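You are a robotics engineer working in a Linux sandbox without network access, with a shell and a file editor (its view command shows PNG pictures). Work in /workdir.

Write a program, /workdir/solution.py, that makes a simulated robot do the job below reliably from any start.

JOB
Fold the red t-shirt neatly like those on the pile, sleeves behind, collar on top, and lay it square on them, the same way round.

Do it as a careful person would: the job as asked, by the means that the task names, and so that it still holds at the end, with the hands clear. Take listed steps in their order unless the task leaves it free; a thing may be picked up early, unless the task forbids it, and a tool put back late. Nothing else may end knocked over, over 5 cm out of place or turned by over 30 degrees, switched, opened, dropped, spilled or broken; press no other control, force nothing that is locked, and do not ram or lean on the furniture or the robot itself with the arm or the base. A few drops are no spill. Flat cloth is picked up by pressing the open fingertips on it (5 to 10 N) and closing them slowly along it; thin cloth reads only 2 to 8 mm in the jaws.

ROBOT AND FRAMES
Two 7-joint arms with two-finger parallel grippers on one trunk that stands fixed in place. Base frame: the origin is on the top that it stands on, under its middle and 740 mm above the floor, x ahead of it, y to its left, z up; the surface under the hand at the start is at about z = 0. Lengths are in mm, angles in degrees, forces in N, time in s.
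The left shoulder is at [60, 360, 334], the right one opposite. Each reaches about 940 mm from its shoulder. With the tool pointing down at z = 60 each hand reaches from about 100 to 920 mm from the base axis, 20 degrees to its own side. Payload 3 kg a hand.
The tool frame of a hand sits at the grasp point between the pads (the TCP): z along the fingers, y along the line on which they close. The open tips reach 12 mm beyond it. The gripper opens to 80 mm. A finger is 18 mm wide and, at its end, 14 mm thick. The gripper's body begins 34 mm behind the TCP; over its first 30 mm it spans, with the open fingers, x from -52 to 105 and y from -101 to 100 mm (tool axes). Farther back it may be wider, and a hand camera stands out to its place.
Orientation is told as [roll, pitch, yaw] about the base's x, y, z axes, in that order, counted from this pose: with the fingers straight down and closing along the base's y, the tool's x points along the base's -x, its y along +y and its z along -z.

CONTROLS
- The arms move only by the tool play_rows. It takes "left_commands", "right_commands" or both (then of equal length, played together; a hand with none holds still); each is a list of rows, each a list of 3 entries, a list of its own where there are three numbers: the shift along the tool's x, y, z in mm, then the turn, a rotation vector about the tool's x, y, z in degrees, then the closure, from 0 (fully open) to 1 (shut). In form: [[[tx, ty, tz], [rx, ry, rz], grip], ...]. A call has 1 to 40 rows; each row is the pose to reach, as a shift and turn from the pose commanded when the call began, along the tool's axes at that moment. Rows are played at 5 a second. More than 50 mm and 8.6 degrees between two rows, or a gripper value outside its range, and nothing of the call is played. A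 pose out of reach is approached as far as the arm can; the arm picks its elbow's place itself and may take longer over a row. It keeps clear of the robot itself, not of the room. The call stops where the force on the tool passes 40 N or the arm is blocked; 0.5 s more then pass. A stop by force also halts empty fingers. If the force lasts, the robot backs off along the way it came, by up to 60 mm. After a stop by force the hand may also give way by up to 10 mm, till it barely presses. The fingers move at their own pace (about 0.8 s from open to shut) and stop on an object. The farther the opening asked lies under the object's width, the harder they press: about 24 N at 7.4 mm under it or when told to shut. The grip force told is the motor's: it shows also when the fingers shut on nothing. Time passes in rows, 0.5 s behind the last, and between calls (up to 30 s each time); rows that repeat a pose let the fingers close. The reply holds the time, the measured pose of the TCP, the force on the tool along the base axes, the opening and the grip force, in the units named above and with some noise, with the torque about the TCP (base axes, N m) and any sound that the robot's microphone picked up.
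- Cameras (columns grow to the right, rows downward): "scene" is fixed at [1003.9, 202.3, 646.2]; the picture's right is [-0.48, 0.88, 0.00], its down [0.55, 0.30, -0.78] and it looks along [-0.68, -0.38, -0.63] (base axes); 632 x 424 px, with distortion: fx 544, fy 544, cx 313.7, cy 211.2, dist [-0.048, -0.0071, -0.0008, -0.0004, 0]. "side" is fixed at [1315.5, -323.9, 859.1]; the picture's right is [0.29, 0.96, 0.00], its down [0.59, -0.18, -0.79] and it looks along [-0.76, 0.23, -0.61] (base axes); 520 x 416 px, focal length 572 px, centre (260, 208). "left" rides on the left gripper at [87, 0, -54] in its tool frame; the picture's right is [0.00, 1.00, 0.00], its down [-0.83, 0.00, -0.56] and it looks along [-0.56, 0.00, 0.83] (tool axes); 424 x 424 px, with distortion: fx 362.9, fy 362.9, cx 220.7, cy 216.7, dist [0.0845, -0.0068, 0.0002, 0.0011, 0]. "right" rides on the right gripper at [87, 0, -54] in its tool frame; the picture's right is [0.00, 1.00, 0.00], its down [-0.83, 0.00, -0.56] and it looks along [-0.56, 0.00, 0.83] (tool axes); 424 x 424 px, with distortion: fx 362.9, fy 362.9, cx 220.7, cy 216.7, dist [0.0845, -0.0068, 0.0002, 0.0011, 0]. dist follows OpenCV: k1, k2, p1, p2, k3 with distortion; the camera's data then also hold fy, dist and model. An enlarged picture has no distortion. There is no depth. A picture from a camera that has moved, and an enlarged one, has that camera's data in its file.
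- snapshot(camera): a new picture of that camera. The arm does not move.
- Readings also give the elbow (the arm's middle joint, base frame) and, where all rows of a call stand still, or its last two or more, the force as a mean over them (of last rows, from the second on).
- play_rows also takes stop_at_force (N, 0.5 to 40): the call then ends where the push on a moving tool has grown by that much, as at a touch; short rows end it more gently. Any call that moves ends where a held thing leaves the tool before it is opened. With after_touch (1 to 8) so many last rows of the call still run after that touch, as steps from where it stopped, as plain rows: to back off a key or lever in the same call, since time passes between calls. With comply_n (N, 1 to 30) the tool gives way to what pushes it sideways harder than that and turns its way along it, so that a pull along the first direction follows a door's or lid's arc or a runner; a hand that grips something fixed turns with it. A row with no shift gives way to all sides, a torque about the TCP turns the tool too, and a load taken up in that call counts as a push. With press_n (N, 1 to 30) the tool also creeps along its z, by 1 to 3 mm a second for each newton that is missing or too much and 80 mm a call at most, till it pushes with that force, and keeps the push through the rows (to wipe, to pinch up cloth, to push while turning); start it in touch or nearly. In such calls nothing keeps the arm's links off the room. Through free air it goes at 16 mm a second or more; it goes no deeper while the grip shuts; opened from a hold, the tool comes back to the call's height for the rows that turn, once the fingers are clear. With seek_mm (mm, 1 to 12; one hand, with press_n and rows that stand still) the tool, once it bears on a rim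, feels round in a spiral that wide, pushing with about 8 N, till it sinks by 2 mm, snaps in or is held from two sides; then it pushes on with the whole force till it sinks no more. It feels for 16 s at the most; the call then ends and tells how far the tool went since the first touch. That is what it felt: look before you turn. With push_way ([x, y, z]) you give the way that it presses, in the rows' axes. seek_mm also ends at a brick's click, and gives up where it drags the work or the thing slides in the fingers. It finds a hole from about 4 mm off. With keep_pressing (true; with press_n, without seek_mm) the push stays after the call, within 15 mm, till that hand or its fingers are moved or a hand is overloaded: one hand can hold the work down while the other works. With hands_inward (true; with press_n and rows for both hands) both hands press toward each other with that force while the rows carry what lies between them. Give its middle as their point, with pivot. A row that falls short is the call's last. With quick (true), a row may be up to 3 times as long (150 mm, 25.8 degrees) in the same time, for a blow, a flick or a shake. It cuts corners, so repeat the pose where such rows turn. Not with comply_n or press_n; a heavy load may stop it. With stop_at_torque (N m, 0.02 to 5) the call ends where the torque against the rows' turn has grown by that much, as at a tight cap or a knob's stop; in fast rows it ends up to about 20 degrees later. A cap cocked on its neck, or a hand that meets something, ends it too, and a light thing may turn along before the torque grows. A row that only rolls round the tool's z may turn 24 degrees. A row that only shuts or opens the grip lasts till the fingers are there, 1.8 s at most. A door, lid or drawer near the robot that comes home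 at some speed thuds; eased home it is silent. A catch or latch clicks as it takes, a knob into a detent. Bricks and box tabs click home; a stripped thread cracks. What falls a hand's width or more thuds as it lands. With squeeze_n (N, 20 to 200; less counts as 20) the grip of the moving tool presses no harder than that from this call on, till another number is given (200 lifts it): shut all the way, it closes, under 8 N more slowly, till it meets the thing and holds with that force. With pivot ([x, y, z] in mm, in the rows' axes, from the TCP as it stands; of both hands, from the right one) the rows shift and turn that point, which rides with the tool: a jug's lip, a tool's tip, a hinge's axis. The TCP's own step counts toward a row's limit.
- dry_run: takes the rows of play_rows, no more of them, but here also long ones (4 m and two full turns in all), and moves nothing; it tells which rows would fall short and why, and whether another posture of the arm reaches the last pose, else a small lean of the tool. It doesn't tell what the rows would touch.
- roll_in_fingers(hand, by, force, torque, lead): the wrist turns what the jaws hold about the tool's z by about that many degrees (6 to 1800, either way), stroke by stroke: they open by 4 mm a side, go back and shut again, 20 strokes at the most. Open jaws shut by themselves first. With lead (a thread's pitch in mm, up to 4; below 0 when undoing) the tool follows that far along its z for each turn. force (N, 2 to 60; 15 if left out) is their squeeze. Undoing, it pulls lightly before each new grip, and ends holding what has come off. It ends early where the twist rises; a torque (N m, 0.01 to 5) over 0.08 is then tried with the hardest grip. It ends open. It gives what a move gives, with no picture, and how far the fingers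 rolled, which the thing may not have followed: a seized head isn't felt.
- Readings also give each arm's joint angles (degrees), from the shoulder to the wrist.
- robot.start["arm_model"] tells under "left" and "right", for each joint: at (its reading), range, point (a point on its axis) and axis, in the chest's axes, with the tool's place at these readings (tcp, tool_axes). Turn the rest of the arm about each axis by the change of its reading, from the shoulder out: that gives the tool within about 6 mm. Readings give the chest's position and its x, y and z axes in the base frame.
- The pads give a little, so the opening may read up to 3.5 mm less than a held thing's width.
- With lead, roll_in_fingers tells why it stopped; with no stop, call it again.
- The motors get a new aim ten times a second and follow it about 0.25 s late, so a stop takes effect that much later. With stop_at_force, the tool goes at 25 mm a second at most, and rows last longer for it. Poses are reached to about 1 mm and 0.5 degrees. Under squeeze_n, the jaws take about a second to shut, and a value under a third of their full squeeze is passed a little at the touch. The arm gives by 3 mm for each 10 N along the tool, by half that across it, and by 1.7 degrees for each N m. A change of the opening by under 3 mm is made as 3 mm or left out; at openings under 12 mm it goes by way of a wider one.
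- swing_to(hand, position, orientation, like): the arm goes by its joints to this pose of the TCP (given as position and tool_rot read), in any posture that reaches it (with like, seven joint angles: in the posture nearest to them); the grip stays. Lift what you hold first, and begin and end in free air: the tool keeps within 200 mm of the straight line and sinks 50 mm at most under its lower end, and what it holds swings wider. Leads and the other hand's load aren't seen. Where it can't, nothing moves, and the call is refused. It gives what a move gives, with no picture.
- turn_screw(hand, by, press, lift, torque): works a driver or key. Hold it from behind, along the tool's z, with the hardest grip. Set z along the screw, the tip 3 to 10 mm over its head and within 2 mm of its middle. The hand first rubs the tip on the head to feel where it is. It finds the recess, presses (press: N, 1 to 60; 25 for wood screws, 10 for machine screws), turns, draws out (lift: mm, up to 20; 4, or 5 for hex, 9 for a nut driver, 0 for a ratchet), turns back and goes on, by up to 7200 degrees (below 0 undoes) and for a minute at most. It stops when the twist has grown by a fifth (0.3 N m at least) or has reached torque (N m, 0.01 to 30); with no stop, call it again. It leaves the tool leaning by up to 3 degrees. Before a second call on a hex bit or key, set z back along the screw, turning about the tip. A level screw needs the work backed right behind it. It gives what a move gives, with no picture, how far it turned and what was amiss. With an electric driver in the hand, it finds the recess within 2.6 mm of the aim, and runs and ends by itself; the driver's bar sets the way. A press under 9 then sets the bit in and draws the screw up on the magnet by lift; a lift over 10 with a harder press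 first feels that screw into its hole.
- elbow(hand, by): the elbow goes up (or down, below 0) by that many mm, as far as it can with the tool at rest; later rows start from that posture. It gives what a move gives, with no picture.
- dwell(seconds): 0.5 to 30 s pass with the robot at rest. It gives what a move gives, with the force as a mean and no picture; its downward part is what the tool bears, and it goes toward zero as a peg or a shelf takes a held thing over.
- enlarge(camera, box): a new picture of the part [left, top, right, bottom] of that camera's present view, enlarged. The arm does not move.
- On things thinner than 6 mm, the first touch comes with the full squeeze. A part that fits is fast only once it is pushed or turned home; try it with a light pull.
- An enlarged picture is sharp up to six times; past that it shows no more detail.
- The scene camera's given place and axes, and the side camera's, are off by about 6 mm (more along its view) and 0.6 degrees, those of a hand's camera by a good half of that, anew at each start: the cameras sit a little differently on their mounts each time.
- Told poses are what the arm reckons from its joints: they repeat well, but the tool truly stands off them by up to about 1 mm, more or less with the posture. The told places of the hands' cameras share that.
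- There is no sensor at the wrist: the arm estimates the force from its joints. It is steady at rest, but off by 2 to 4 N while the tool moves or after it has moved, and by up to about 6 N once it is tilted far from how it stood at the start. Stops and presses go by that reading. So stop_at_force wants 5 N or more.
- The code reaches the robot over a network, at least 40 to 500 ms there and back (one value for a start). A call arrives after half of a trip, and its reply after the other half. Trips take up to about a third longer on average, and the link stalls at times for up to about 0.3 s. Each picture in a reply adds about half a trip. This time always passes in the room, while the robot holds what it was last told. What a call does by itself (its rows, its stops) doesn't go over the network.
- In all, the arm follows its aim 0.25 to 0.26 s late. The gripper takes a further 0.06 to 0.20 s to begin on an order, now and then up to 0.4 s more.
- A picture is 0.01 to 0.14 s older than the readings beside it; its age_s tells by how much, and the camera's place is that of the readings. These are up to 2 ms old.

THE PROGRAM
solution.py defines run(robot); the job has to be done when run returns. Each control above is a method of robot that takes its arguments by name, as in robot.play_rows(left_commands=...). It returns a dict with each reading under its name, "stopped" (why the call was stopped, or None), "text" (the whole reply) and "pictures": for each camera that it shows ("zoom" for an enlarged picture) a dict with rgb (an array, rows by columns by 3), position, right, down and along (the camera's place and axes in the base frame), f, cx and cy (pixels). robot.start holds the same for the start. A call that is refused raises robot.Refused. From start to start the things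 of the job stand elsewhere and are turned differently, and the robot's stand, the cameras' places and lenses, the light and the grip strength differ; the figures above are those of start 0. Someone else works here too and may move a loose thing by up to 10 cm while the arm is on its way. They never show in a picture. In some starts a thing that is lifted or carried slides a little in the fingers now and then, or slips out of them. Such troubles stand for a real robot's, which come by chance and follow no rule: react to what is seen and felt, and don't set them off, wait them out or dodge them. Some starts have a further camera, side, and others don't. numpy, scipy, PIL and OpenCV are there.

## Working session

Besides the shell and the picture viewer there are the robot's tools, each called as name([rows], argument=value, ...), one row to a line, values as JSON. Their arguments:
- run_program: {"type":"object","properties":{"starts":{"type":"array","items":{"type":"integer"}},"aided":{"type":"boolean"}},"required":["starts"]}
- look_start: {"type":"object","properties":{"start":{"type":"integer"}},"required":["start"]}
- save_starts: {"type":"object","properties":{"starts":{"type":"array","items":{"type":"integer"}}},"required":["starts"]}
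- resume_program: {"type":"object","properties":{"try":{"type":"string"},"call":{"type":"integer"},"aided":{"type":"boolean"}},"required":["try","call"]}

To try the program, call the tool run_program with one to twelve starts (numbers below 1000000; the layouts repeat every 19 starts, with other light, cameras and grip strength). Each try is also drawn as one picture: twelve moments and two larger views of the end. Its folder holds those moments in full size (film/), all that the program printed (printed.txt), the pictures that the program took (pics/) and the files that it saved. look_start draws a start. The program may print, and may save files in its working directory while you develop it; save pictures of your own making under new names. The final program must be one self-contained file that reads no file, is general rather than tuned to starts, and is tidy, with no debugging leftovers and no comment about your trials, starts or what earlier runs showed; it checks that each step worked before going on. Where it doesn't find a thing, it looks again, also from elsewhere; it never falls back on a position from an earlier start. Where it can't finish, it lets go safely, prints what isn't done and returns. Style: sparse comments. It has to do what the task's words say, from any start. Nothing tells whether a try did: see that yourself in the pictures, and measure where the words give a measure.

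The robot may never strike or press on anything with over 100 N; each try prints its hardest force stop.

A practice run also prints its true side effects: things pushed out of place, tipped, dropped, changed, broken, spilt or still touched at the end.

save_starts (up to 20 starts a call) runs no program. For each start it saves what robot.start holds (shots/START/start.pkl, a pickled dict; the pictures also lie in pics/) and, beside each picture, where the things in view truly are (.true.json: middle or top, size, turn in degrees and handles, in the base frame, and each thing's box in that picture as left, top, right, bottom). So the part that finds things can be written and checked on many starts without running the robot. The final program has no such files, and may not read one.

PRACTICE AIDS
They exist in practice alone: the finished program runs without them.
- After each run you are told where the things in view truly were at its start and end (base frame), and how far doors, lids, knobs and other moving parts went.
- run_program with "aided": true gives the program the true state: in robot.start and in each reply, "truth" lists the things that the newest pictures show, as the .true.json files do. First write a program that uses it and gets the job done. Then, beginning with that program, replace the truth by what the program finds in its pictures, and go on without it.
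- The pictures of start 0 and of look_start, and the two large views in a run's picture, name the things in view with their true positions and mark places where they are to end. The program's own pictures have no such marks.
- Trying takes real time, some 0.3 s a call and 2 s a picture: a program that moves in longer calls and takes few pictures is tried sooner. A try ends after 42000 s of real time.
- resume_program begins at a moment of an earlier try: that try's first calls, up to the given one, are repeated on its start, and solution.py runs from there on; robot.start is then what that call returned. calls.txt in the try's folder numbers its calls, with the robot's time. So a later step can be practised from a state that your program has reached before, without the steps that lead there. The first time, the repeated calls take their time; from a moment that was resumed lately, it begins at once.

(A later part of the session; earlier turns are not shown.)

```bash
cd /workdir; ls; wc -l src/*.py solution.py
```

```text
old
pics
runs
shots
solution.py
src
start0
w
   102 src/dbg.py
    55 src/exp.py
   247 src/p1_motion.py
   125 src/p2_vision.py
   145 src/p3_shirt.py
   136 src/p4_plan.py
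   161 src/p5_skills.py
   193 src/p6_job.py
  1164 solution.py
  2328 total
```

```bash
cd /workdir; cat src/p1_motion.py src/p2_vision.py
```

```text
"""Spreads the red t-shirt, folds it like those on the pile and lays it on them."""
import contextlib
import functools
import itertools

import cv2
import numpy as np
from scipy import ndimage
from scipy.spatial import cKDTree
from scipy.spatial.transform import Rotation

# A pose is (x, y, z, yaw, pitch, roll, opening) in mm and degrees.
X, Y, Z, YAW, PITCH, ROLL, GAP = range(7)
HANDS = ("left", "right")
SIDE = {"left": 1, "right": -1}
OTHER = {"left": "right", "right": "left"}
SHOULDER = {h: np.array([60.0, 360.0 * SIDE[h], 334.0]) for h in HANDS}
PARK = {h: np.array([430.0, 500.0 * SIDE[h], 260.0, -25.0 * SIDE[h], 0, 0, 80]) for h in HANDS}
PARK_JOINTS = [-21, -22, 0, 152, 0, 49, -46]
UPPER_ARM, FOREARM, WRIST_OFFSET, TOOL_LENGTH = 326.6, 392.8, 88.0, 207.0
BALL_RADII = np.array([85, 80, 80, 85, 58, 58, 54, 38, 38, 30])
CAMERA = np.array([87.0, 0.0, -54.0])
HOVER = 100.0
EMPTY_GAP = 1.5


class Failed(Exception):
    pass


def length(v):
    return np.sqrt(np.einsum("...i,...i", v, v))


def unit(v):
    return v / (length(v)[..., None] + 1e-9)


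def heading(v):
    v = np.asarray(v)
    return np.degrees(np.arctan2(v[..., 1], v[..., 0]))


def way(angle):
    return np.stack([np.cos(np.radians(angle)), np.sin(np.radians(angle))], -1)


def wrap(angle, period=360.0):
    return (angle + period / 2) % period - period / 2


def axes(poses):
    angles = np.moveaxis(np.radians(poses[..., YAW:GAP]), -1, 0)
    (cy, cp, cr), (sy, sp, sr) = np.cos(angles), np.sin(angles)
    x = np.stack([-cy * cp, -sy * cp, sp], -1)
    y = np.stack([cy * sp * sr - sy * cr, sy * sp * sr + cy * cr, cp * sr], -1)
    return np.stack([x, y, np.cross(x, y)], -1)


def easy_yaw(hand, poses):
    """The yaw at which the last joint is in the middle of its range."""
    return heading(poses[..., :2] - SHOULDER[hand][:2]) - 45 * SIDE[hand]


def arm_model(hand, poses):
    """Centres of balls that cover the arm, and the arm's margins (mm) to its limits and to the robot's stand."""
    shoulder, tcp = SHOULDER[hand], poses[..., :3]
    tx, ty, tz = np.moveaxis(axes(poses), -1, 0)
    top = tcp - TOOL_LENGTH * tz
    elbow = shoulder + [0, 0, 300]
    for _ in range(2):
        back = elbow - top
        wrist = top + WRIST_OFFSET * unit(back - (back * tz).sum(-1, keepdims=True) * tz)
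        reach = length(wrist - shoulder)[..., None]
        out = (wrist - shoulder) / reach
        along = np.clip((UPPER_ARM ** 2 - FOREARM ** 2 + reach ** 2) / (2 * reach), -UPPER_ARM, UPPER_ARM)
        elbow = shoulder + along * out + np.sqrt(UPPER_ARM ** 2 - along ** 2) * unit([0, 0, 1] - out[..., 2:] * out)
    palm = tcp - 65 * tz
    balls = np.stack([elbow, (2 * elbow + wrist) / 3, (elbow + 2 * wrist) / 3, wrist, top, tcp - 135 * tz,
                      palm, palm + 68 * ty, palm - 68 * ty, palm + 90 * tx], -2)
    posts = [(length(balls[..., 3:, :2] - at) - BALL_RADII[3:]).min(-1) - radius
             for at, radius in (([0, 0], 40), (shoulder[:2], 95), (SHOULDER[OTHER[hand]][:2], 110))]
    aside, above = length((wrist - shoulder)[..., :2]), np.maximum((wrist - shoulder)[..., Z], 0)
    twist = abs(poses[..., YAW] - easy_yaw(hand, poses))
    return balls, np.stack([np.hypot(aside, above) - 220, aside - 140, 705 - reach[..., 0], 3 * (158 - twist), *posts], -1)


def margins(poses):
    balls, limits = zip(*(arm_model(h, p) for h, p in poses.items()))
    if len(balls) == 2:
        gaps = length(balls[0][..., :, None, :] - balls[1][..., None, :, :]) - BALL_RADII - BALL_RADII[:, None]
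        limits += (gaps.min((-1, -2))[..., None] - 12,)
    return np.concatenate(limits, -1)


def room(poses):
    """Margin (mm) of simultaneous hand poses to the arms' limits and to each other."""
    return margins(poses).min(-1)


def sweep(hand, start, end, steps=12):
    """Poses from start to end that swing round the shoulder, never closer to it than the ends."""
    share = np.linspace(0, 1, steps + 1)[1:]
    start, end = np.broadcast_arrays(start, end)
    poses = start[..., None, :] + share[:, None] * (end - start)[..., None, :]
    a, b = (p[..., None, :2] - SHOULDER[hand][:2] for p in (start, end))
    radius = length(a) + share * (length(b) - length(a))
    poses[..., :2] = SHOULDER[hand][:2] + radius[..., None] * way(heading(a) + share * (heading(b) - heading(a)))
    return poses


def changed(pose, **values):
    pose = np.array(pose, float)
    for name, value in values.items():
        pose[..., ("x", "y", "z", "yaw", "pitch", "roll", "gap").index(name)] = value
    return pose


def leeway(poses):
    """Least and most change of yaw, pitch and roll that a hand holding cloth can afford; more high in the air."""
    air = np.clip((poses[..., Z:YAW] - 130) / 150, 0, 1)
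    return [-12, -10, 0] - air * [12, 22, 32], [12, 22, 0] + air * [12, 10, 32]


def leaned(hand, poses):
    """Tips the tool where that eases a pose too near to the shoulder or too far from it."""
    out = poses[..., :2] - SHOULDER[hand][:2]
    reach = np.hypot(length(out) - WRIST_OFFSET, poses[..., Z] + TOOL_LENGTH - SHOULDER[hand][Z])
    wanted = np.maximum(345 - length(out), 0) * (poses[..., Z] < 300) - np.maximum(reach - 675, 0)
    low, high = (limit[..., 1:] for limit in leeway(poses))
    effect = way(poses[..., YAW] - heading(out))
    use = effect * high / high[..., :1]
    lean = np.degrees(wanted[..., None] * use / ((use * effect).sum(-1, keepdims=True) + 0.15) / TOOL_LENGTH)
    pitch, roll = np.moveaxis(np.clip(poses[..., PITCH:GAP] + lean, low, high), -1, 0)
    return changed(poses, pitch=pitch, roll=roll)


def eased(poses):
    """Tips and turns the tools, step by step, wherever that gives cramped arms more room."""
    def strain(trial):
        turned = sum(((trial[h] - first[h]) ** 2).sum(-1) for h in trial)
        return (np.maximum(20 - margins(trial), 0) ** 2).sum(-1) + 0.3 * turned

    cramped = room(poses) < 15
    first = {h: p[cramped] for h, p in poses.items()}
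    best, least = dict(first), strain(first)
    for step, hand, axis in itertools.product((12, -12, 10, -10, 6, -6, 3, -3) * bool(cramped.any()), poses, np.eye(3)):
        low, high = leeway(first[hand]) + first[hand][:, YAW:GAP] * [1, 0, 0]
        trial = best[hand].copy()
        trial[:, YAW:GAP] = np.clip(trial[:, YAW:GAP] + step * axis, low, high)
        cost = strain({**best, hand: trial})
        best[hand], least = np.where((cost < least)[:, None], trial, best[hand]), np.minimum(cost, least)
    poses = {h: p.copy() for h, p in poses.items()}
    for h in poses:
        poses[h][cramped] = best[h]
    return poses


class Arms:
    def __init__(self, robot):
        self.robot, self.reading = robot, robot.start
        self.pose = {h: self.measured(h) for h in HANDS}
        self.released = []

    def measured(self, hand):
        r = self.reading
        pose = np.array([*r[hand + "_position"], *r[hand + "_tool_rot"][::-1], r[hand + "_grip_width"]], float)
        return changed(pose, yaw=easy_yaw(hand, pose) + wrap(pose[YAW] - easy_yaw(hand, pose)))

    def holds(self, hand):
        return self.reading[hand + "_grip_width"] > EMPTY_GAP

    def play(self, rows, **options):
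        """Plays one pose a row; tells whether all of them were reached."""
        count = len(next(iter(rows.values())))
        for part in np.array_split(np.arange(count), -(-count // 40)):
            commands = {}
            for h in rows:
                poses, frame = np.asarray(rows[h])[part], axes(self.pose[h])
                shifts = (poses[:, :3] - self.pose[h][:3]) @ frame
                turns = Rotation.from_matrix(frame.T @ axes(poses)).as_rotvec(degrees=True)
                grips = np.clip(1 - poses[:, GAP] / 80, 0, 1)
                commands[h + "_commands"] = [list(row) for row in zip(shifts.tolist(), turns.tolist(), grips.tolist())]
            self.reading = self.robot.play_rows(**commands, **options)
            reached = not self.reading["stopped"]
            for h in rows:
                aim, now = np.array(rows[h][part[-1]], float), self.measured(h)
                off = wrap(now[YAW:GAP] - aim[YAW:GAP])
                if self.reading["stopped"] or abs(off).max() > 1.5:
                    aim[YAW:GAP] += off
                if "press_n" not in options and (length(now[:3] - aim[:3]) > 12 or abs(off).max() > 6):
                    reached = False
                aim[:3] = now[:3]
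                self.pose[h] = aim
            if not reached:
                return False
        return True

    def timed(self, paths, speed):
        """Rows along the paths, easing in and out, at about that speed (mm/s) at most."""
        paths = {h: np.vstack([self.pose[h], p]) for h, p in paths.items()}
        steps = np.array([np.diff(p, axis=0) for p in paths.values()])
        turning = abs(steps[..., YAW]) + length(steps[..., PITCH:GAP])
        cost = np.maximum(length(steps[..., :3]) / (speed / 5), turning / 8.2).max(0) + 1e-6
        at = np.r_[0, np.cumsum(cost)]
        pace = np.r_[0.5, np.ones(max(0, int(np.ceil(at[-1] - 1.4)))), 0.65, 0.25]
        times = np.cumsum(pace) / pace.sum() * at[-1]
        return {h: np.stack([np.interp(times, at, column) for column in p.T], 1) for h, p in paths.items()}

    def follow(self, paths, speed=235):
        return self.play(self.timed(paths, speed))

    def rise(self):
        """Lifts the hands off the table, and an elbow that has drifted sideways."""
        low = {h: [changed(p, z=HOVER)] for h, p in self.pose.items() if p[Z] < HOVER - 12}
        if low:
            self.follow(low)
        for h in HANDS:
            if length(arm_model(h, self.pose[h])[0][0] - self.reading[h + "_elbow"]) > 70:
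                with contextlib.suppress(self.robot.Refused):
                    self.reading = self.robot.elbow(hand=h, by=150)

    def route(self, goals):
        """Paths to the goals, in the order that keeps the arms farthest apart."""
        routes = [[goals], [PARK, goals]]
        for h in HANDS:
            routes += [[{**goals, h: self.pose[h]}, goals], [{**goals, h: PARK[h]}, goals],
                       [{**self.pose, h: PARK[h]}, {**goals, h: PARK[h]}, goals]]
        options = []
        for route in routes:
            paths = {h: np.vstack([sweep(h, a[h], b[h]) for a, b in zip([self.pose] + route, route)]) for h in HANDS}
            options.append((min(room(paths).min(), 25) - 5 * len(route), paths))
        return max(options, key=lambda option: option[0])[1]

    def travel(self, goals):
        """Takes the empty hands to the goals and parks a hand that has none."""
        goals = {**PARK, **goals}
        self.rise()
        if self.follow(self.route(goals)):
            return True
        self.rise()
        for h in sorted(HANDS, key=lambda h: length(self.pose[h][:2] - PARK[h][:2])):
            with contextlib.suppress(self.robot.Refused):
                self.reading = self.robot.swing_to(hand=h, position=PARK[h][:3].tolist(), orientation=[0, 0, PARK[h][YAW]],
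                                                   like=PARK_JOINTS)
                self.pose[h] = self.measured(h)
        return self.follow(self.route(goals))


# Pictures are redrawn as seen from straight above, on a grid over the table.
CELL = 2.0
ORIGIN = np.array([-200.0, -900.0])
GRID = np.dstack(np.mgrid[0:600, 0:900]) * CELL + ORIGIN
LEAST_AREA = 8000.0


def project(picture, points):
    rays = np.asarray(points, float) - picture["position"]
    depth = rays @ picture["along"]
    depth = np.where(depth > 1, depth, np.nan)
    x, y = rays @ picture["right"] / depth, rays @ picture["down"] / depth
    k1, k2, p1, p2, k3 = picture.get("dist", np.zeros(5))
    r = np.where(x * x + y * y < 1.5, x * x + y * y, np.nan)
    x, y = x * k + 2 * p1 * x * y + p2 * (r + 2 * x * x), y * k + p1 * (r + 2 * y * y) + 2 * p2 * x * y
    return np.stack([picture["f"] * x + picture["cx"], picture.get("fy", picture["f"]) * y + picture["cy"]], -1)


def sample(layer, points, outside=0.0):
    cells = np.moveaxis((np.asarray(points, float)[..., None, :2] - ORIGIN) / CELL, -1, 0)
    return ndimage.map_coordinates(np.asarray(layer, np.float32), cells, order=1, cval=outside)[..., 0]


def morph(mask, operation, size):
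    cells = int(size / CELL) | 1
    disc = cv2.getStructuringElement(cv2.MORPH_ELLIPSE, (cells, cells))
    return cv2.morphologyEx(mask.astype(np.uint8), operation, disc) > 0


def largest(mask):
    labels, count = ndimage.label(mask)
    return labels == 1 + np.argmax(np.bincount(labels.ravel())[1:]) if count else mask


def depth_in(mask):
    """Distance (mm) to the mask's border, negative outside."""
    inside, outside = (cv2.distanceTransform(m.astype(np.uint8), cv2.DIST_L2, 5) for m in (mask, ~mask))
    return np.where(mask, inside - 0.5, 0.5 - outside) * CELL


def area(mask):
    return mask.sum() * CELL ** 2


def resampled(polygon, spacing):
    closed = np.vstack([polygon, polygon[:1]])
    at = np.r_[0, np.cumsum(length(np.diff(closed, axis=0)))]
    count = int(at[-1] / spacing)
    marks = (np.arange(count) + 0.5) * at[-1] / count
    points = np.stack([np.interp(marks, at, column) for column in closed.T], 1)
    tangents = unit(np.roll(points, -1, 0) - np.roll(points, 1, 0))
    sense = np.sign(cv2.contourArea(points.astype(np.float32), True))
    return points, sense * tangents[:, ::-1] * [1, -1]


def outline(mask, spacing=4.0):
    """Points along the mask's border and their outward normals."""
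    contours, _ = cv2.findContours(mask.astype(np.uint8), cv2.RETR_EXTERNAL, cv2.CHAIN_APPROX_NONE)
    border = max(contours, key=len)[:, 0, ::-1] * CELL + ORIGIN
    points, normals = resampled(ndimage.gaussian_filter1d(border, 1.5, axis=0, mode="wrap"), spacing)
    return points + normals * CELL / 2, normals


def middle_of(mask):
    return (GRID[mask].min(0) + GRID[mask].max(0)) / 2


def tips(mask):
    """Corners of the outline, and the share of cloth round each (small for a sharp one)."""
    border = outline(mask)[0]
    disc = cv2.getStructuringElement(cv2.MORPH_ELLIPSE, (51, 51)).astype(np.float32)
    fullness = sample(cv2.filter2D(mask.astype(np.float32), -1, disc / disc.sum()), border)
    corner = (fullness == ndimage.minimum_filter1d(fullness, 21, mode="wrap")) & (fullness < max(0.40, fullness.min() + 0.03))
    return border[corner], fullness[corner]


def inward(mask, tip):
    cells = GRID[mask]
    return unit(cells[length(cells - tip) < 45].mean(0) - tip)


class View:
    """A hand camera's picture mapped onto a level plane, and the things told apart in it by colour."""

    def __init__(self, picture, level=4.0):
        self.picture = picture
        rgb = np.ascontiguousarray(picture["rgb"])
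        pixels = project(picture, np.dstack([GRID, np.full(GRID.shape[:2], level)]))
        u, v = np.moveaxis(np.nan_to_num(pixels, nan=-9).astype(np.float32) - 0.5, -1, 0)
        self.rgb = cv2.remap(rgb, u, v, cv2.INTER_LINEAR)
        u, v = u / (rgb.shape[1] - 1), v / (rgb.shape[0] - 1)
        fingers = (v > 0.71) & (abs(u - 0.5) > 0.27)
        self.seen = (u > 0) & (u < 1) & (v > 0) & (v < 1) & ~fingers
        r, g, b = np.moveaxis(np.log(cv2.GaussianBlur(self.rgb.astype(np.float32), (0, 0), 0.6) + 6), -1, 0)
        warm, yellow = r - g, g - b
        red = self.seen & (warm - yellow > 0.27) & (warm > 0.4)
        self.wood = self.seen & ~red & (warm + yellow > 0.43) & (yellow - warm < 0.4)
        cloth = red & morph(largest(morph(red, cv2.MORPH_OPEN, 10)), cv2.MORPH_DILATE, 10)
        self.motif = morph(morph(cloth, cv2.MORPH_CLOSE, 110) & self.seen & ~red & ~self.wood, cv2.MORPH_OPEN, 6)
        self.shirt = ndimage.binary_fill_holes(morph(cloth | self.motif, cv2.MORPH_CLOSE, 6))
        cool = self.seen & (warm < -0.04) & ~self.shirt
        self.pile = ndimage.binary_fill_holes(largest(morph(cool, cv2.MORPH_OPEN, 22)))

    def shows_all(self, mask):
        return area(mask) > LEAST_AREA and self.seen[morph(mask, cv2.MORPH_DILATE, 10)].all()

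    def face_up(self):
        return area(self.motif & (depth_in(self.shirt) > 30)) > 500


def aiming_error(first, second):
    """Shift (px) of a camera's true centre, from two views straight down that differ by a turn about the vertical."""
    window = np.clip(depth_in(first.seen & second.seen) / 60 - 0.5, 0, 1)
    colours = [np.log(view.rgb.astype(np.float32) + 6) for view in (first, second)]
    details = [(cv2.GaussianBlur(c, (0, 0), 1) - cv2.GaussianBlur(c, (0, 0), 4)) * window[..., None] for c in colours]
    a, b = ((d - 0.8 * d.mean(-1, keepdims=True)).astype(np.float32) for d in details)
    match = cv2.resize(cv2.matchTemplate(b, a[20:-20, 20:-20], cv2.TM_CCORR_NORMED), None, fx=9, fy=9, interpolation=cv2.INTER_CUBIC)
    if match.max() < 0.4:
        return np.zeros(2)
    shift = (np.array(np.unravel_index(match.argmax(), match.shape)) - len(match) // 2) * CELL / 9
    turn = np.transpose([np.subtract(second.picture[axis], first.picture[axis])[:2] for axis in ("right", "down")])
    return np.linalg.solve(turn, shift) * first.picture["f"] / first.picture["position"][Z]
```

```bash
cd /workdir; cat src/p3_shirt.py src/p4_plan.py
```

```text
# The flat shirt: across and up from the middle of its hem, in mm.
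HEM, ARMPIT, CUFF_LOW, CUFF_TOP, SEAM, NECK, COLLAR, NAPE = HALF_PATTERN = np.array(
    [[158, 0], [159, 255], [204, 243], [249, 340], [137, 401], [63, 429], [52, 437], [20, 427]], float)
MIRROR = np.array([-1.0, 1.0])
PATTERN = np.vstack([HALF_PATTERN, HALF_PATTERN[::-1] * MIRROR])
EDGE, EDGE_NORMALS = resampled(PATTERN, 8.0)


class Frame:
    """Place and direction of a shirt on the table; angle is the way from hem to collar."""

    def __init__(self, origin, angle):
        self.origin, self.angle = np.asarray(origin, float), angle
        self.up, self.across = way(angle), way(np.asarray(angle) - 90)

    def __getitem__(self, index):
        return Frame(self.origin[index], np.asarray(self.angle)[index])

    def place(self, points):
        points = np.asarray(points, float)
        return self.origin + points[..., :1] * self.across + points[..., 1:2] * self.up

    def local(self, points):
        shift = np.asarray(points)[..., :2] - self.origin
        return np.stack([shift @ self.across, shift @ self.up], -1)

    def sides(self, mask, up):
        """Where the mask begins and ends across, that far up."""
        cells = self.local(GRID[mask])
        return np.percentile(cells[np.argsort(abs(cells[:, 1] - up))[:400], 0], [0, 100])

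    def ends(self, mask, across):
        """Where the mask begins and ends lengthwise, that far across."""
        return Frame(self.origin, self.angle + 90).sides(mask, -across)


class Shape:
    def __init__(self, mask):
        self.border, self.normals = outline(mask)
        self.tree, self.depth = cKDTree(self.border), depth_in(mask)


class Fit(Frame):
    """The pattern laid on the part of an outline that follows it."""

    def __init__(self, shape, origin, angle):
        border, normals = shape.border, shape.normals
        for reach in (16, 12, 9, 7, 7):
            super().__init__(origin, angle)
            edge = self.place(EDGE)
            distance, nearest = shape.tree.query(edge)
            facing = (normals[nearest] * (self.place(EDGE_NORMALS) - origin)).sum(1) > 0.85
            use = facing & (distance < reach)
            if use.sum() < 8:
                break
            middle, n = edge[use].mean(0), normals[nearest[use]]
            arms = edge[use] - middle
            system = np.c_[n, (arms[:, 0] * n[:, 1] - arms[:, 1] * n[:, 0]) / 100]
            error = ((border[nearest[use]] - edge[use]) * n).sum(1)
            step = np.linalg.solve(system.T @ system + 0.5 * np.eye(3), system.T @ error)
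            angle = angle + np.degrees(step[2] / 100)
            origin = Frame(middle + step[:2], angle).place(-self.local(middle))
        self.on_edge = facing & (distance < 10)
        self.cover = sample(shape.depth, edge, -99)
        self.score = (facing * np.exp(-(distance / 7) ** 2)).mean()

    def shows(self, point, radius):
        """Share of the pattern's edge round that point, or its mirror image if less, which lies on the outline."""
        return min(self.on_edge[length(EDGE - np.multiply(point, side)) < radius].mean() for side in (1, MIRROR))

    def shows_hem(self):
        corners = self.shows(HEM, 60)
        return self.shows([0, 0], 100) > 0.5 and corners > 0.7 and self.score > 0.33 or self.shows([158, 90], 80) > 0.8 and self.score > 0.42

    def shoulder_reach(self, side):
        """How far out from the collar the outline follows that shoulder."""
        shoulder = (EDGE[:, 1] > SEAM[1] - 10) & (side * EDGE[:, 0] > NECK[0])
        return abs(EDGE[shoulder & ~self.on_edge, 0]).min(initial=SEAM[0] + 14) - 14


def fit_pattern(mask):
    shape = Shape(mask)
    border, normals, middle = shape.border, shape.normals, shape.border.mean(0)
    centre = np.array([0, COLLAR[1] / 2])
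    peaks = []
    for angle in range(0, 360, 3):
        turned = Frame([0, 0], angle)
        i, j = np.nonzero(normals @ turned.place(EDGE_NORMALS).T > 0.97)
        shifts = border[i] - middle - turned.place(EDGE - centre)[j]
        votes = np.histogram2d(*shifts.T, bins=100, range=[[-300, 300]] * 2)[0]
        votes = cv2.GaussianBlur(votes, (0, 0), 1.0)
        cell = np.array(np.unravel_index(votes.argmax(), votes.shape))
        peaks.append((votes.max(), angle, middle + cell * 6 - 297 - turned.place(centre)))
    peaks.sort(key=lambda peak: -peak[0])
    fits = [Fit(shape, origin, angle) for _, angle, origin in peaks[:40]]
    return sorted(fits, key=lambda fit: -fit.score)


def hem_corners(mask, fits):
    corners = tips(mask)[0]
    for fit in fits:
        wanted = fit.place([HEM, HEM * MIRROR])
        found = corners[length(corners - wanted[:, None]).argmin(1)]
        plausible = length(found - wanted).max() < 70 and 240 < length(found[0] - found[1]) < 335
        if fit.shows_hem() or plausible and fit.score > 0.37:
            return found if plausible else wanted


def shoulder_points(fits):
    for fit in fits:
        across = np.array([side * fit.shoulder_reach(side) for side in (-1, 1)])
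        if fit.score > max(0.21, 0.85 * fits[0].score) and fit.shows([0, NAPE[1]], 70) > 0.55 and np.ptp(across) > 180:
            return fit.place(np.c_[across, np.interp(abs(across), *np.transpose([NECK, SEAM]))])


def lies_flat(mask, fit):
    border = fit.local(outline(mask)[0])
    beyond = np.array([-cv2.pointPolygonTest(PATTERN.astype(np.float32), point, True) for point in border.tolist()])
    body = abs(EDGE[:, 0]) < 135
    return (fit.shows([158, 125], 95) > 0.8 and fit.shows([95, 415], 50) > 0.6
            and fit.cover[body].min() > -34 and fit.cover[body & (EDGE[:, 1] > 200)].min() > -20
            and beyond[abs(border[:, 1] - 300) > 100].max() < 16
            and min(np.ptp(fit.sides(mask, up)) for up in (50, 120, 190)) > 298
            and abs(fit.sides(mask, CUFF_TOP[1])).min() > 178)


class Packet(Frame):
    """The rectangle round a folded shirt: the origin is the middle of the end away from the collar."""

    def __init__(self, mask, angle=None):
        border, normals = outline(mask)
        turn = np.degrees(np.angle(((normals @ [1, 1j]) ** 4).sum())) / 4
        if angle is None:
            angle = turn + 90 * (np.ptp(border @ way(turn)) < np.ptp(border @ way(turn + 90)))
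            along = GRID[mask] @ way(angle)
            angle += 180 * ((along > along.max() - 16).sum() > (along < along.min() + 16).sum())
        turned = Frame([0, 0], wrap(angle + wrap(turn - angle, 90)))
        low, high = turned.local(border).min(0), turned.local(border).max(0)
        super().__init__(turned.place([(low[0] + high[0]) / 2, low[1]]), turned.angle)
        self.size = high - low
        self.middle = self.place([0, self.size[1] / 2])
        self.corners = self.place(self.size * np.array([[-0.5, 0], [0.5, 0], [0.5, 1], [-0.5, 1]]))
        self.fullness = area(mask) / self.size.prod()


# A track lists (x, y, z, heading of the closing line) from the pinch, where that heading points into the cloth,
# to the release, and last the point where the open fingers leave the cloth.
TOUCH, LET_GO, PILE_TOP = 14.0, 21.0, 42.0


def waypoint(xy, z, closing):
    xy = np.asarray(xy, float)
    return np.stack(np.broadcast_arrays(xy[..., 0], xy[..., 1], z, closing), -1)


def track(*waypoints, brush=16.0):
    waypoints = np.broadcast_arrays(*waypoints)
    onward = unit((waypoints[-1] - waypoints[-2]) * [1, 1, 0, 0])
    return np.stack([*waypoints, waypoints[-1] + brush * onward], -2)


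def hand_choices(tracks):
    close = len(tracks) == 2 and length(tracks[0][..., :2] - tracks[1][..., :2]).min() < 200
    for hands in itertools.permutations(HANDS, len(tracks)):
        for turns in itertools.product((-90, 90), repeat=len(tracks)):
            poses, twist = {}, 0
            for hand, turn, path in zip(hands, turns, tracks):
                pose = np.concatenate([path + [0, 0, 0, turn], np.zeros(path.shape[:-1] + (3,))], -1)
                off = (pose[..., YAW] - easy_yaw(hand, pose)).mean(-1)
                pose[..., YAW] += (wrap(off) - off)[..., None]
                poses[hand], twist = leaned(hand, changed(pose, pitch=-8 * close)), twist + abs(wrap(off))
            yield poses, 40 - twist / 20


def assign_hands(tracks):
    """The margin of the best way to share the tracks among the hands, and their poses."""
    def rated(poses, limit):
        return min(room(poses).min(), limit), poses, limit

    rough = sorted(itertools.starmap(rated, hand_choices(tracks)), key=lambda choice: -choice[0])
    fine = [rated(eased(poses), limit) for margin, poses, limit in rough[:3] if margin > rough[0][0] - 45]
    return max(fine, key=lambda choice: choice[0])[:2]


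def best_room(tracks, fine=False):
    choices = list(hand_choices(tracks))
    rooms = np.array([np.minimum(room(poses).min(-1), limit) for poses, limit in choices])
    if fine:
        hopeful = (rooms > np.maximum(rooms.max(0) - 30, -90)) & (rooms.max(0) < 15) & (rooms >= np.sort(rooms, axis=0)[-3])
        for i, (poses, _) in enumerate(choices):
            rooms[i, hopeful[i]] = room(eased({h: p[hopeful[i]] for h, p in poses.items()})).min(-1)
    return rooms.max(0)


def pinch_room(frame, points, fine=False):
    closing = frame.angle + heading(points[1] - points[0])
    return best_room([waypoint(frame.place(point), TOUCH, closing)[..., None, :] for point in points], fine)


def fold_track(frame, start, end, gap, last, brush=40.0, steps=8):
    """Turns the cloth over in an arc, so that the point under the inner finger goes from start to end."""
    shift = np.subtract(end, start)
    rise = max(0.36 * length(shift), 28)
    closing = frame.angle + 90 * np.round(heading(shift) / 90) - 90
    arc = [waypoint(frame.place(start + shift * (1 - np.cos(t)) / 2), TOUCH + (last - TOUCH) * t / np.pi + rise * np.sin(t), closing)
           for t in np.linspace(0, np.pi, steps + 1)[1:]]
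    return track(waypoint(frame.place(start) - gap / 2 * way(closing), TOUCH, closing), *arc, brush=brush)


def halving_room(frame, fine=False):
    return best_room([fold_track(frame, (x, 395), (x, 10), 30, 32, steps=1) for x in (-70, 70)], fine)


def folding_room(frame, fine=False):
    sides = [best_room([fold_track(frame, (side * 130, 25), (side * 36, 25), 28, LET_GO, steps=1),
                        fold_track(frame, (side * 175, 337), (side * 20, 337), 28, LET_GO, steps=1)], fine) for side in (1, -1)]
    return np.min([*sides, np.maximum(halving_room(frame), 15)], axis=0)


def placements(clearance, footprint, keep=1200):
    """Frames in which the footprint lies best on the free table, and its clearance in each."""
    spots = GRID[::8, ::8][clearance[::8, ::8] > 0.55 * clearance.max()]
    angles = np.tile(np.arange(-180, 180, 7.5), len(spots))
    origins = Frame(np.repeat(spots, 48, axis=0), angles).place(-footprint.mean(0))
    rim = np.vstack([footprint, resampled(footprint, 50)[0]])
    clear = sample(clearance, Frame(origins[:, None], angles[:, None]).place(rim), -99).min(1)
    best = np.argsort(-np.minimum(clear, 25) + np.random.default_rng(0).random(len(clear)))[:keep]
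    return Frame(origins[best], angles[best]), clear[best]


def hang_tracks(frame, point, closing, drop, run, level=0.0):
    """Lifts one point and lays the cloth out behind it, so that the point ends at the frame's origin."""
    turned = closing + wrap(frame.angle - closing, 180)
    start = frame.place([0, -run - 20])
    return [track(waypoint(point, level + TOUCH, closing), waypoint(point, level + 200, closing), waypoint((point + start) / 2, drop + 20, turned),
                  waypoint(start, drop + 20, turned), waypoint(frame.place([0, -0.55 * run]), 0.55 * drop, turned),
                  waypoint(frame.origin, LET_GO, turned))]


def spread_tracks(frame, points, drop, run, flip, stretch=0.0, last=LET_GO):
    """Lifts two points, left and right as seen from the cloth, and lays the cloth out behind the frame's origin."""
    middle, across = np.mean(points, 0), points[1] - points[0]
    before = heading(across) - 90
    after = before + wrap(frame.angle + 180 * (not flip) - before)
    start = frame.place([0, -run - 25])
    tracks = []
    for side, point in zip((-1, 1), points):
        def held(centre, z, share):
            angle = before + share * (after - before)
            return waypoint(centre + side * way(angle + 90) * (length(across) + stretch) / 2, z, angle)
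        rising = [held(middle + s * (start - middle), (0.5 + 0.5 * s ** 0.5) * (drop + 35), s) for s in (0, 0.25, 0.5, 0.75, 1)]
        sinking = [held(frame.place([0, -back * run]), max(height * drop, last), 1) for back, height in ((0.6, 0.56), (0.18, 0.14), (0, 0))]
        tracks.append(track(waypoint(point, TOUCH, before), *rising, *sinking))
    return tracks


def slide_track(clearance, packet, middle, angle):
    """The way of the packet's middle to its new place that keeps it best on the free table."""
    share = np.linspace(0, 1, 13)
    roomy = GRID.reshape(-1, 2)[clearance.argmax()] - (packet.middle + middle) / 2
    rim = np.vstack([packet.corners, resampled(packet.corners, 50)[0]])
    rim = Frame(packet.middle, packet.angle).local(rim)
    options = []
    for bulge, turning in itertools.product((0, 0.4, 0.8), ((0, 1), (0, 0.6), (0, 0.3), (0.25, 0.6), (0.4, 1))):
        places = packet.middle + np.outer(share, middle - packet.middle) + np.outer(np.sin(np.pi * share), bulge * roomy)
        angles = packet.angle + np.interp(share, turning, (0, wrap(angle - packet.angle)))
        clear = sample(clearance, Frame(places[:, None], angles[:, None]).place(rim), -99).min(1)
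        options.append((np.minimum(clear, 15).sum() - 20 * bulge + 10 * np.ptp(turning), waypoint(places, TOUCH, angles)))
    return max(options, key=lambda option: option[0])[1]


def drag_track(packet, pile, bite, gap, lift=105.0, landing=10.0):
    """Draws the packet by its folded edge from behind the pile up onto it."""
    end = (pile.size[1] - packet.size[1]) / 2 + 3 + landing
    return track(waypoint(packet.place([0, bite - gap / 2]), TOUCH + 3, packet.angle),
                 waypoint(packet.place([0, bite + 5]), 75, packet.angle), waypoint(packet.place([0, bite - 15]), lift, packet.angle),
                 waypoint(pile.place([0, pile.size[1] - 50]), lift, packet.angle + wrap(pile.angle - packet.angle)),
                 waypoint(pile.place([0, end + 70]), PILE_TOP + 42, packet.angle + wrap(pile.angle - packet.angle)),
                 waypoint(pile.place([0, end]), PILE_TOP + 33, packet.angle + wrap(pile.angle - packet.angle)))
```

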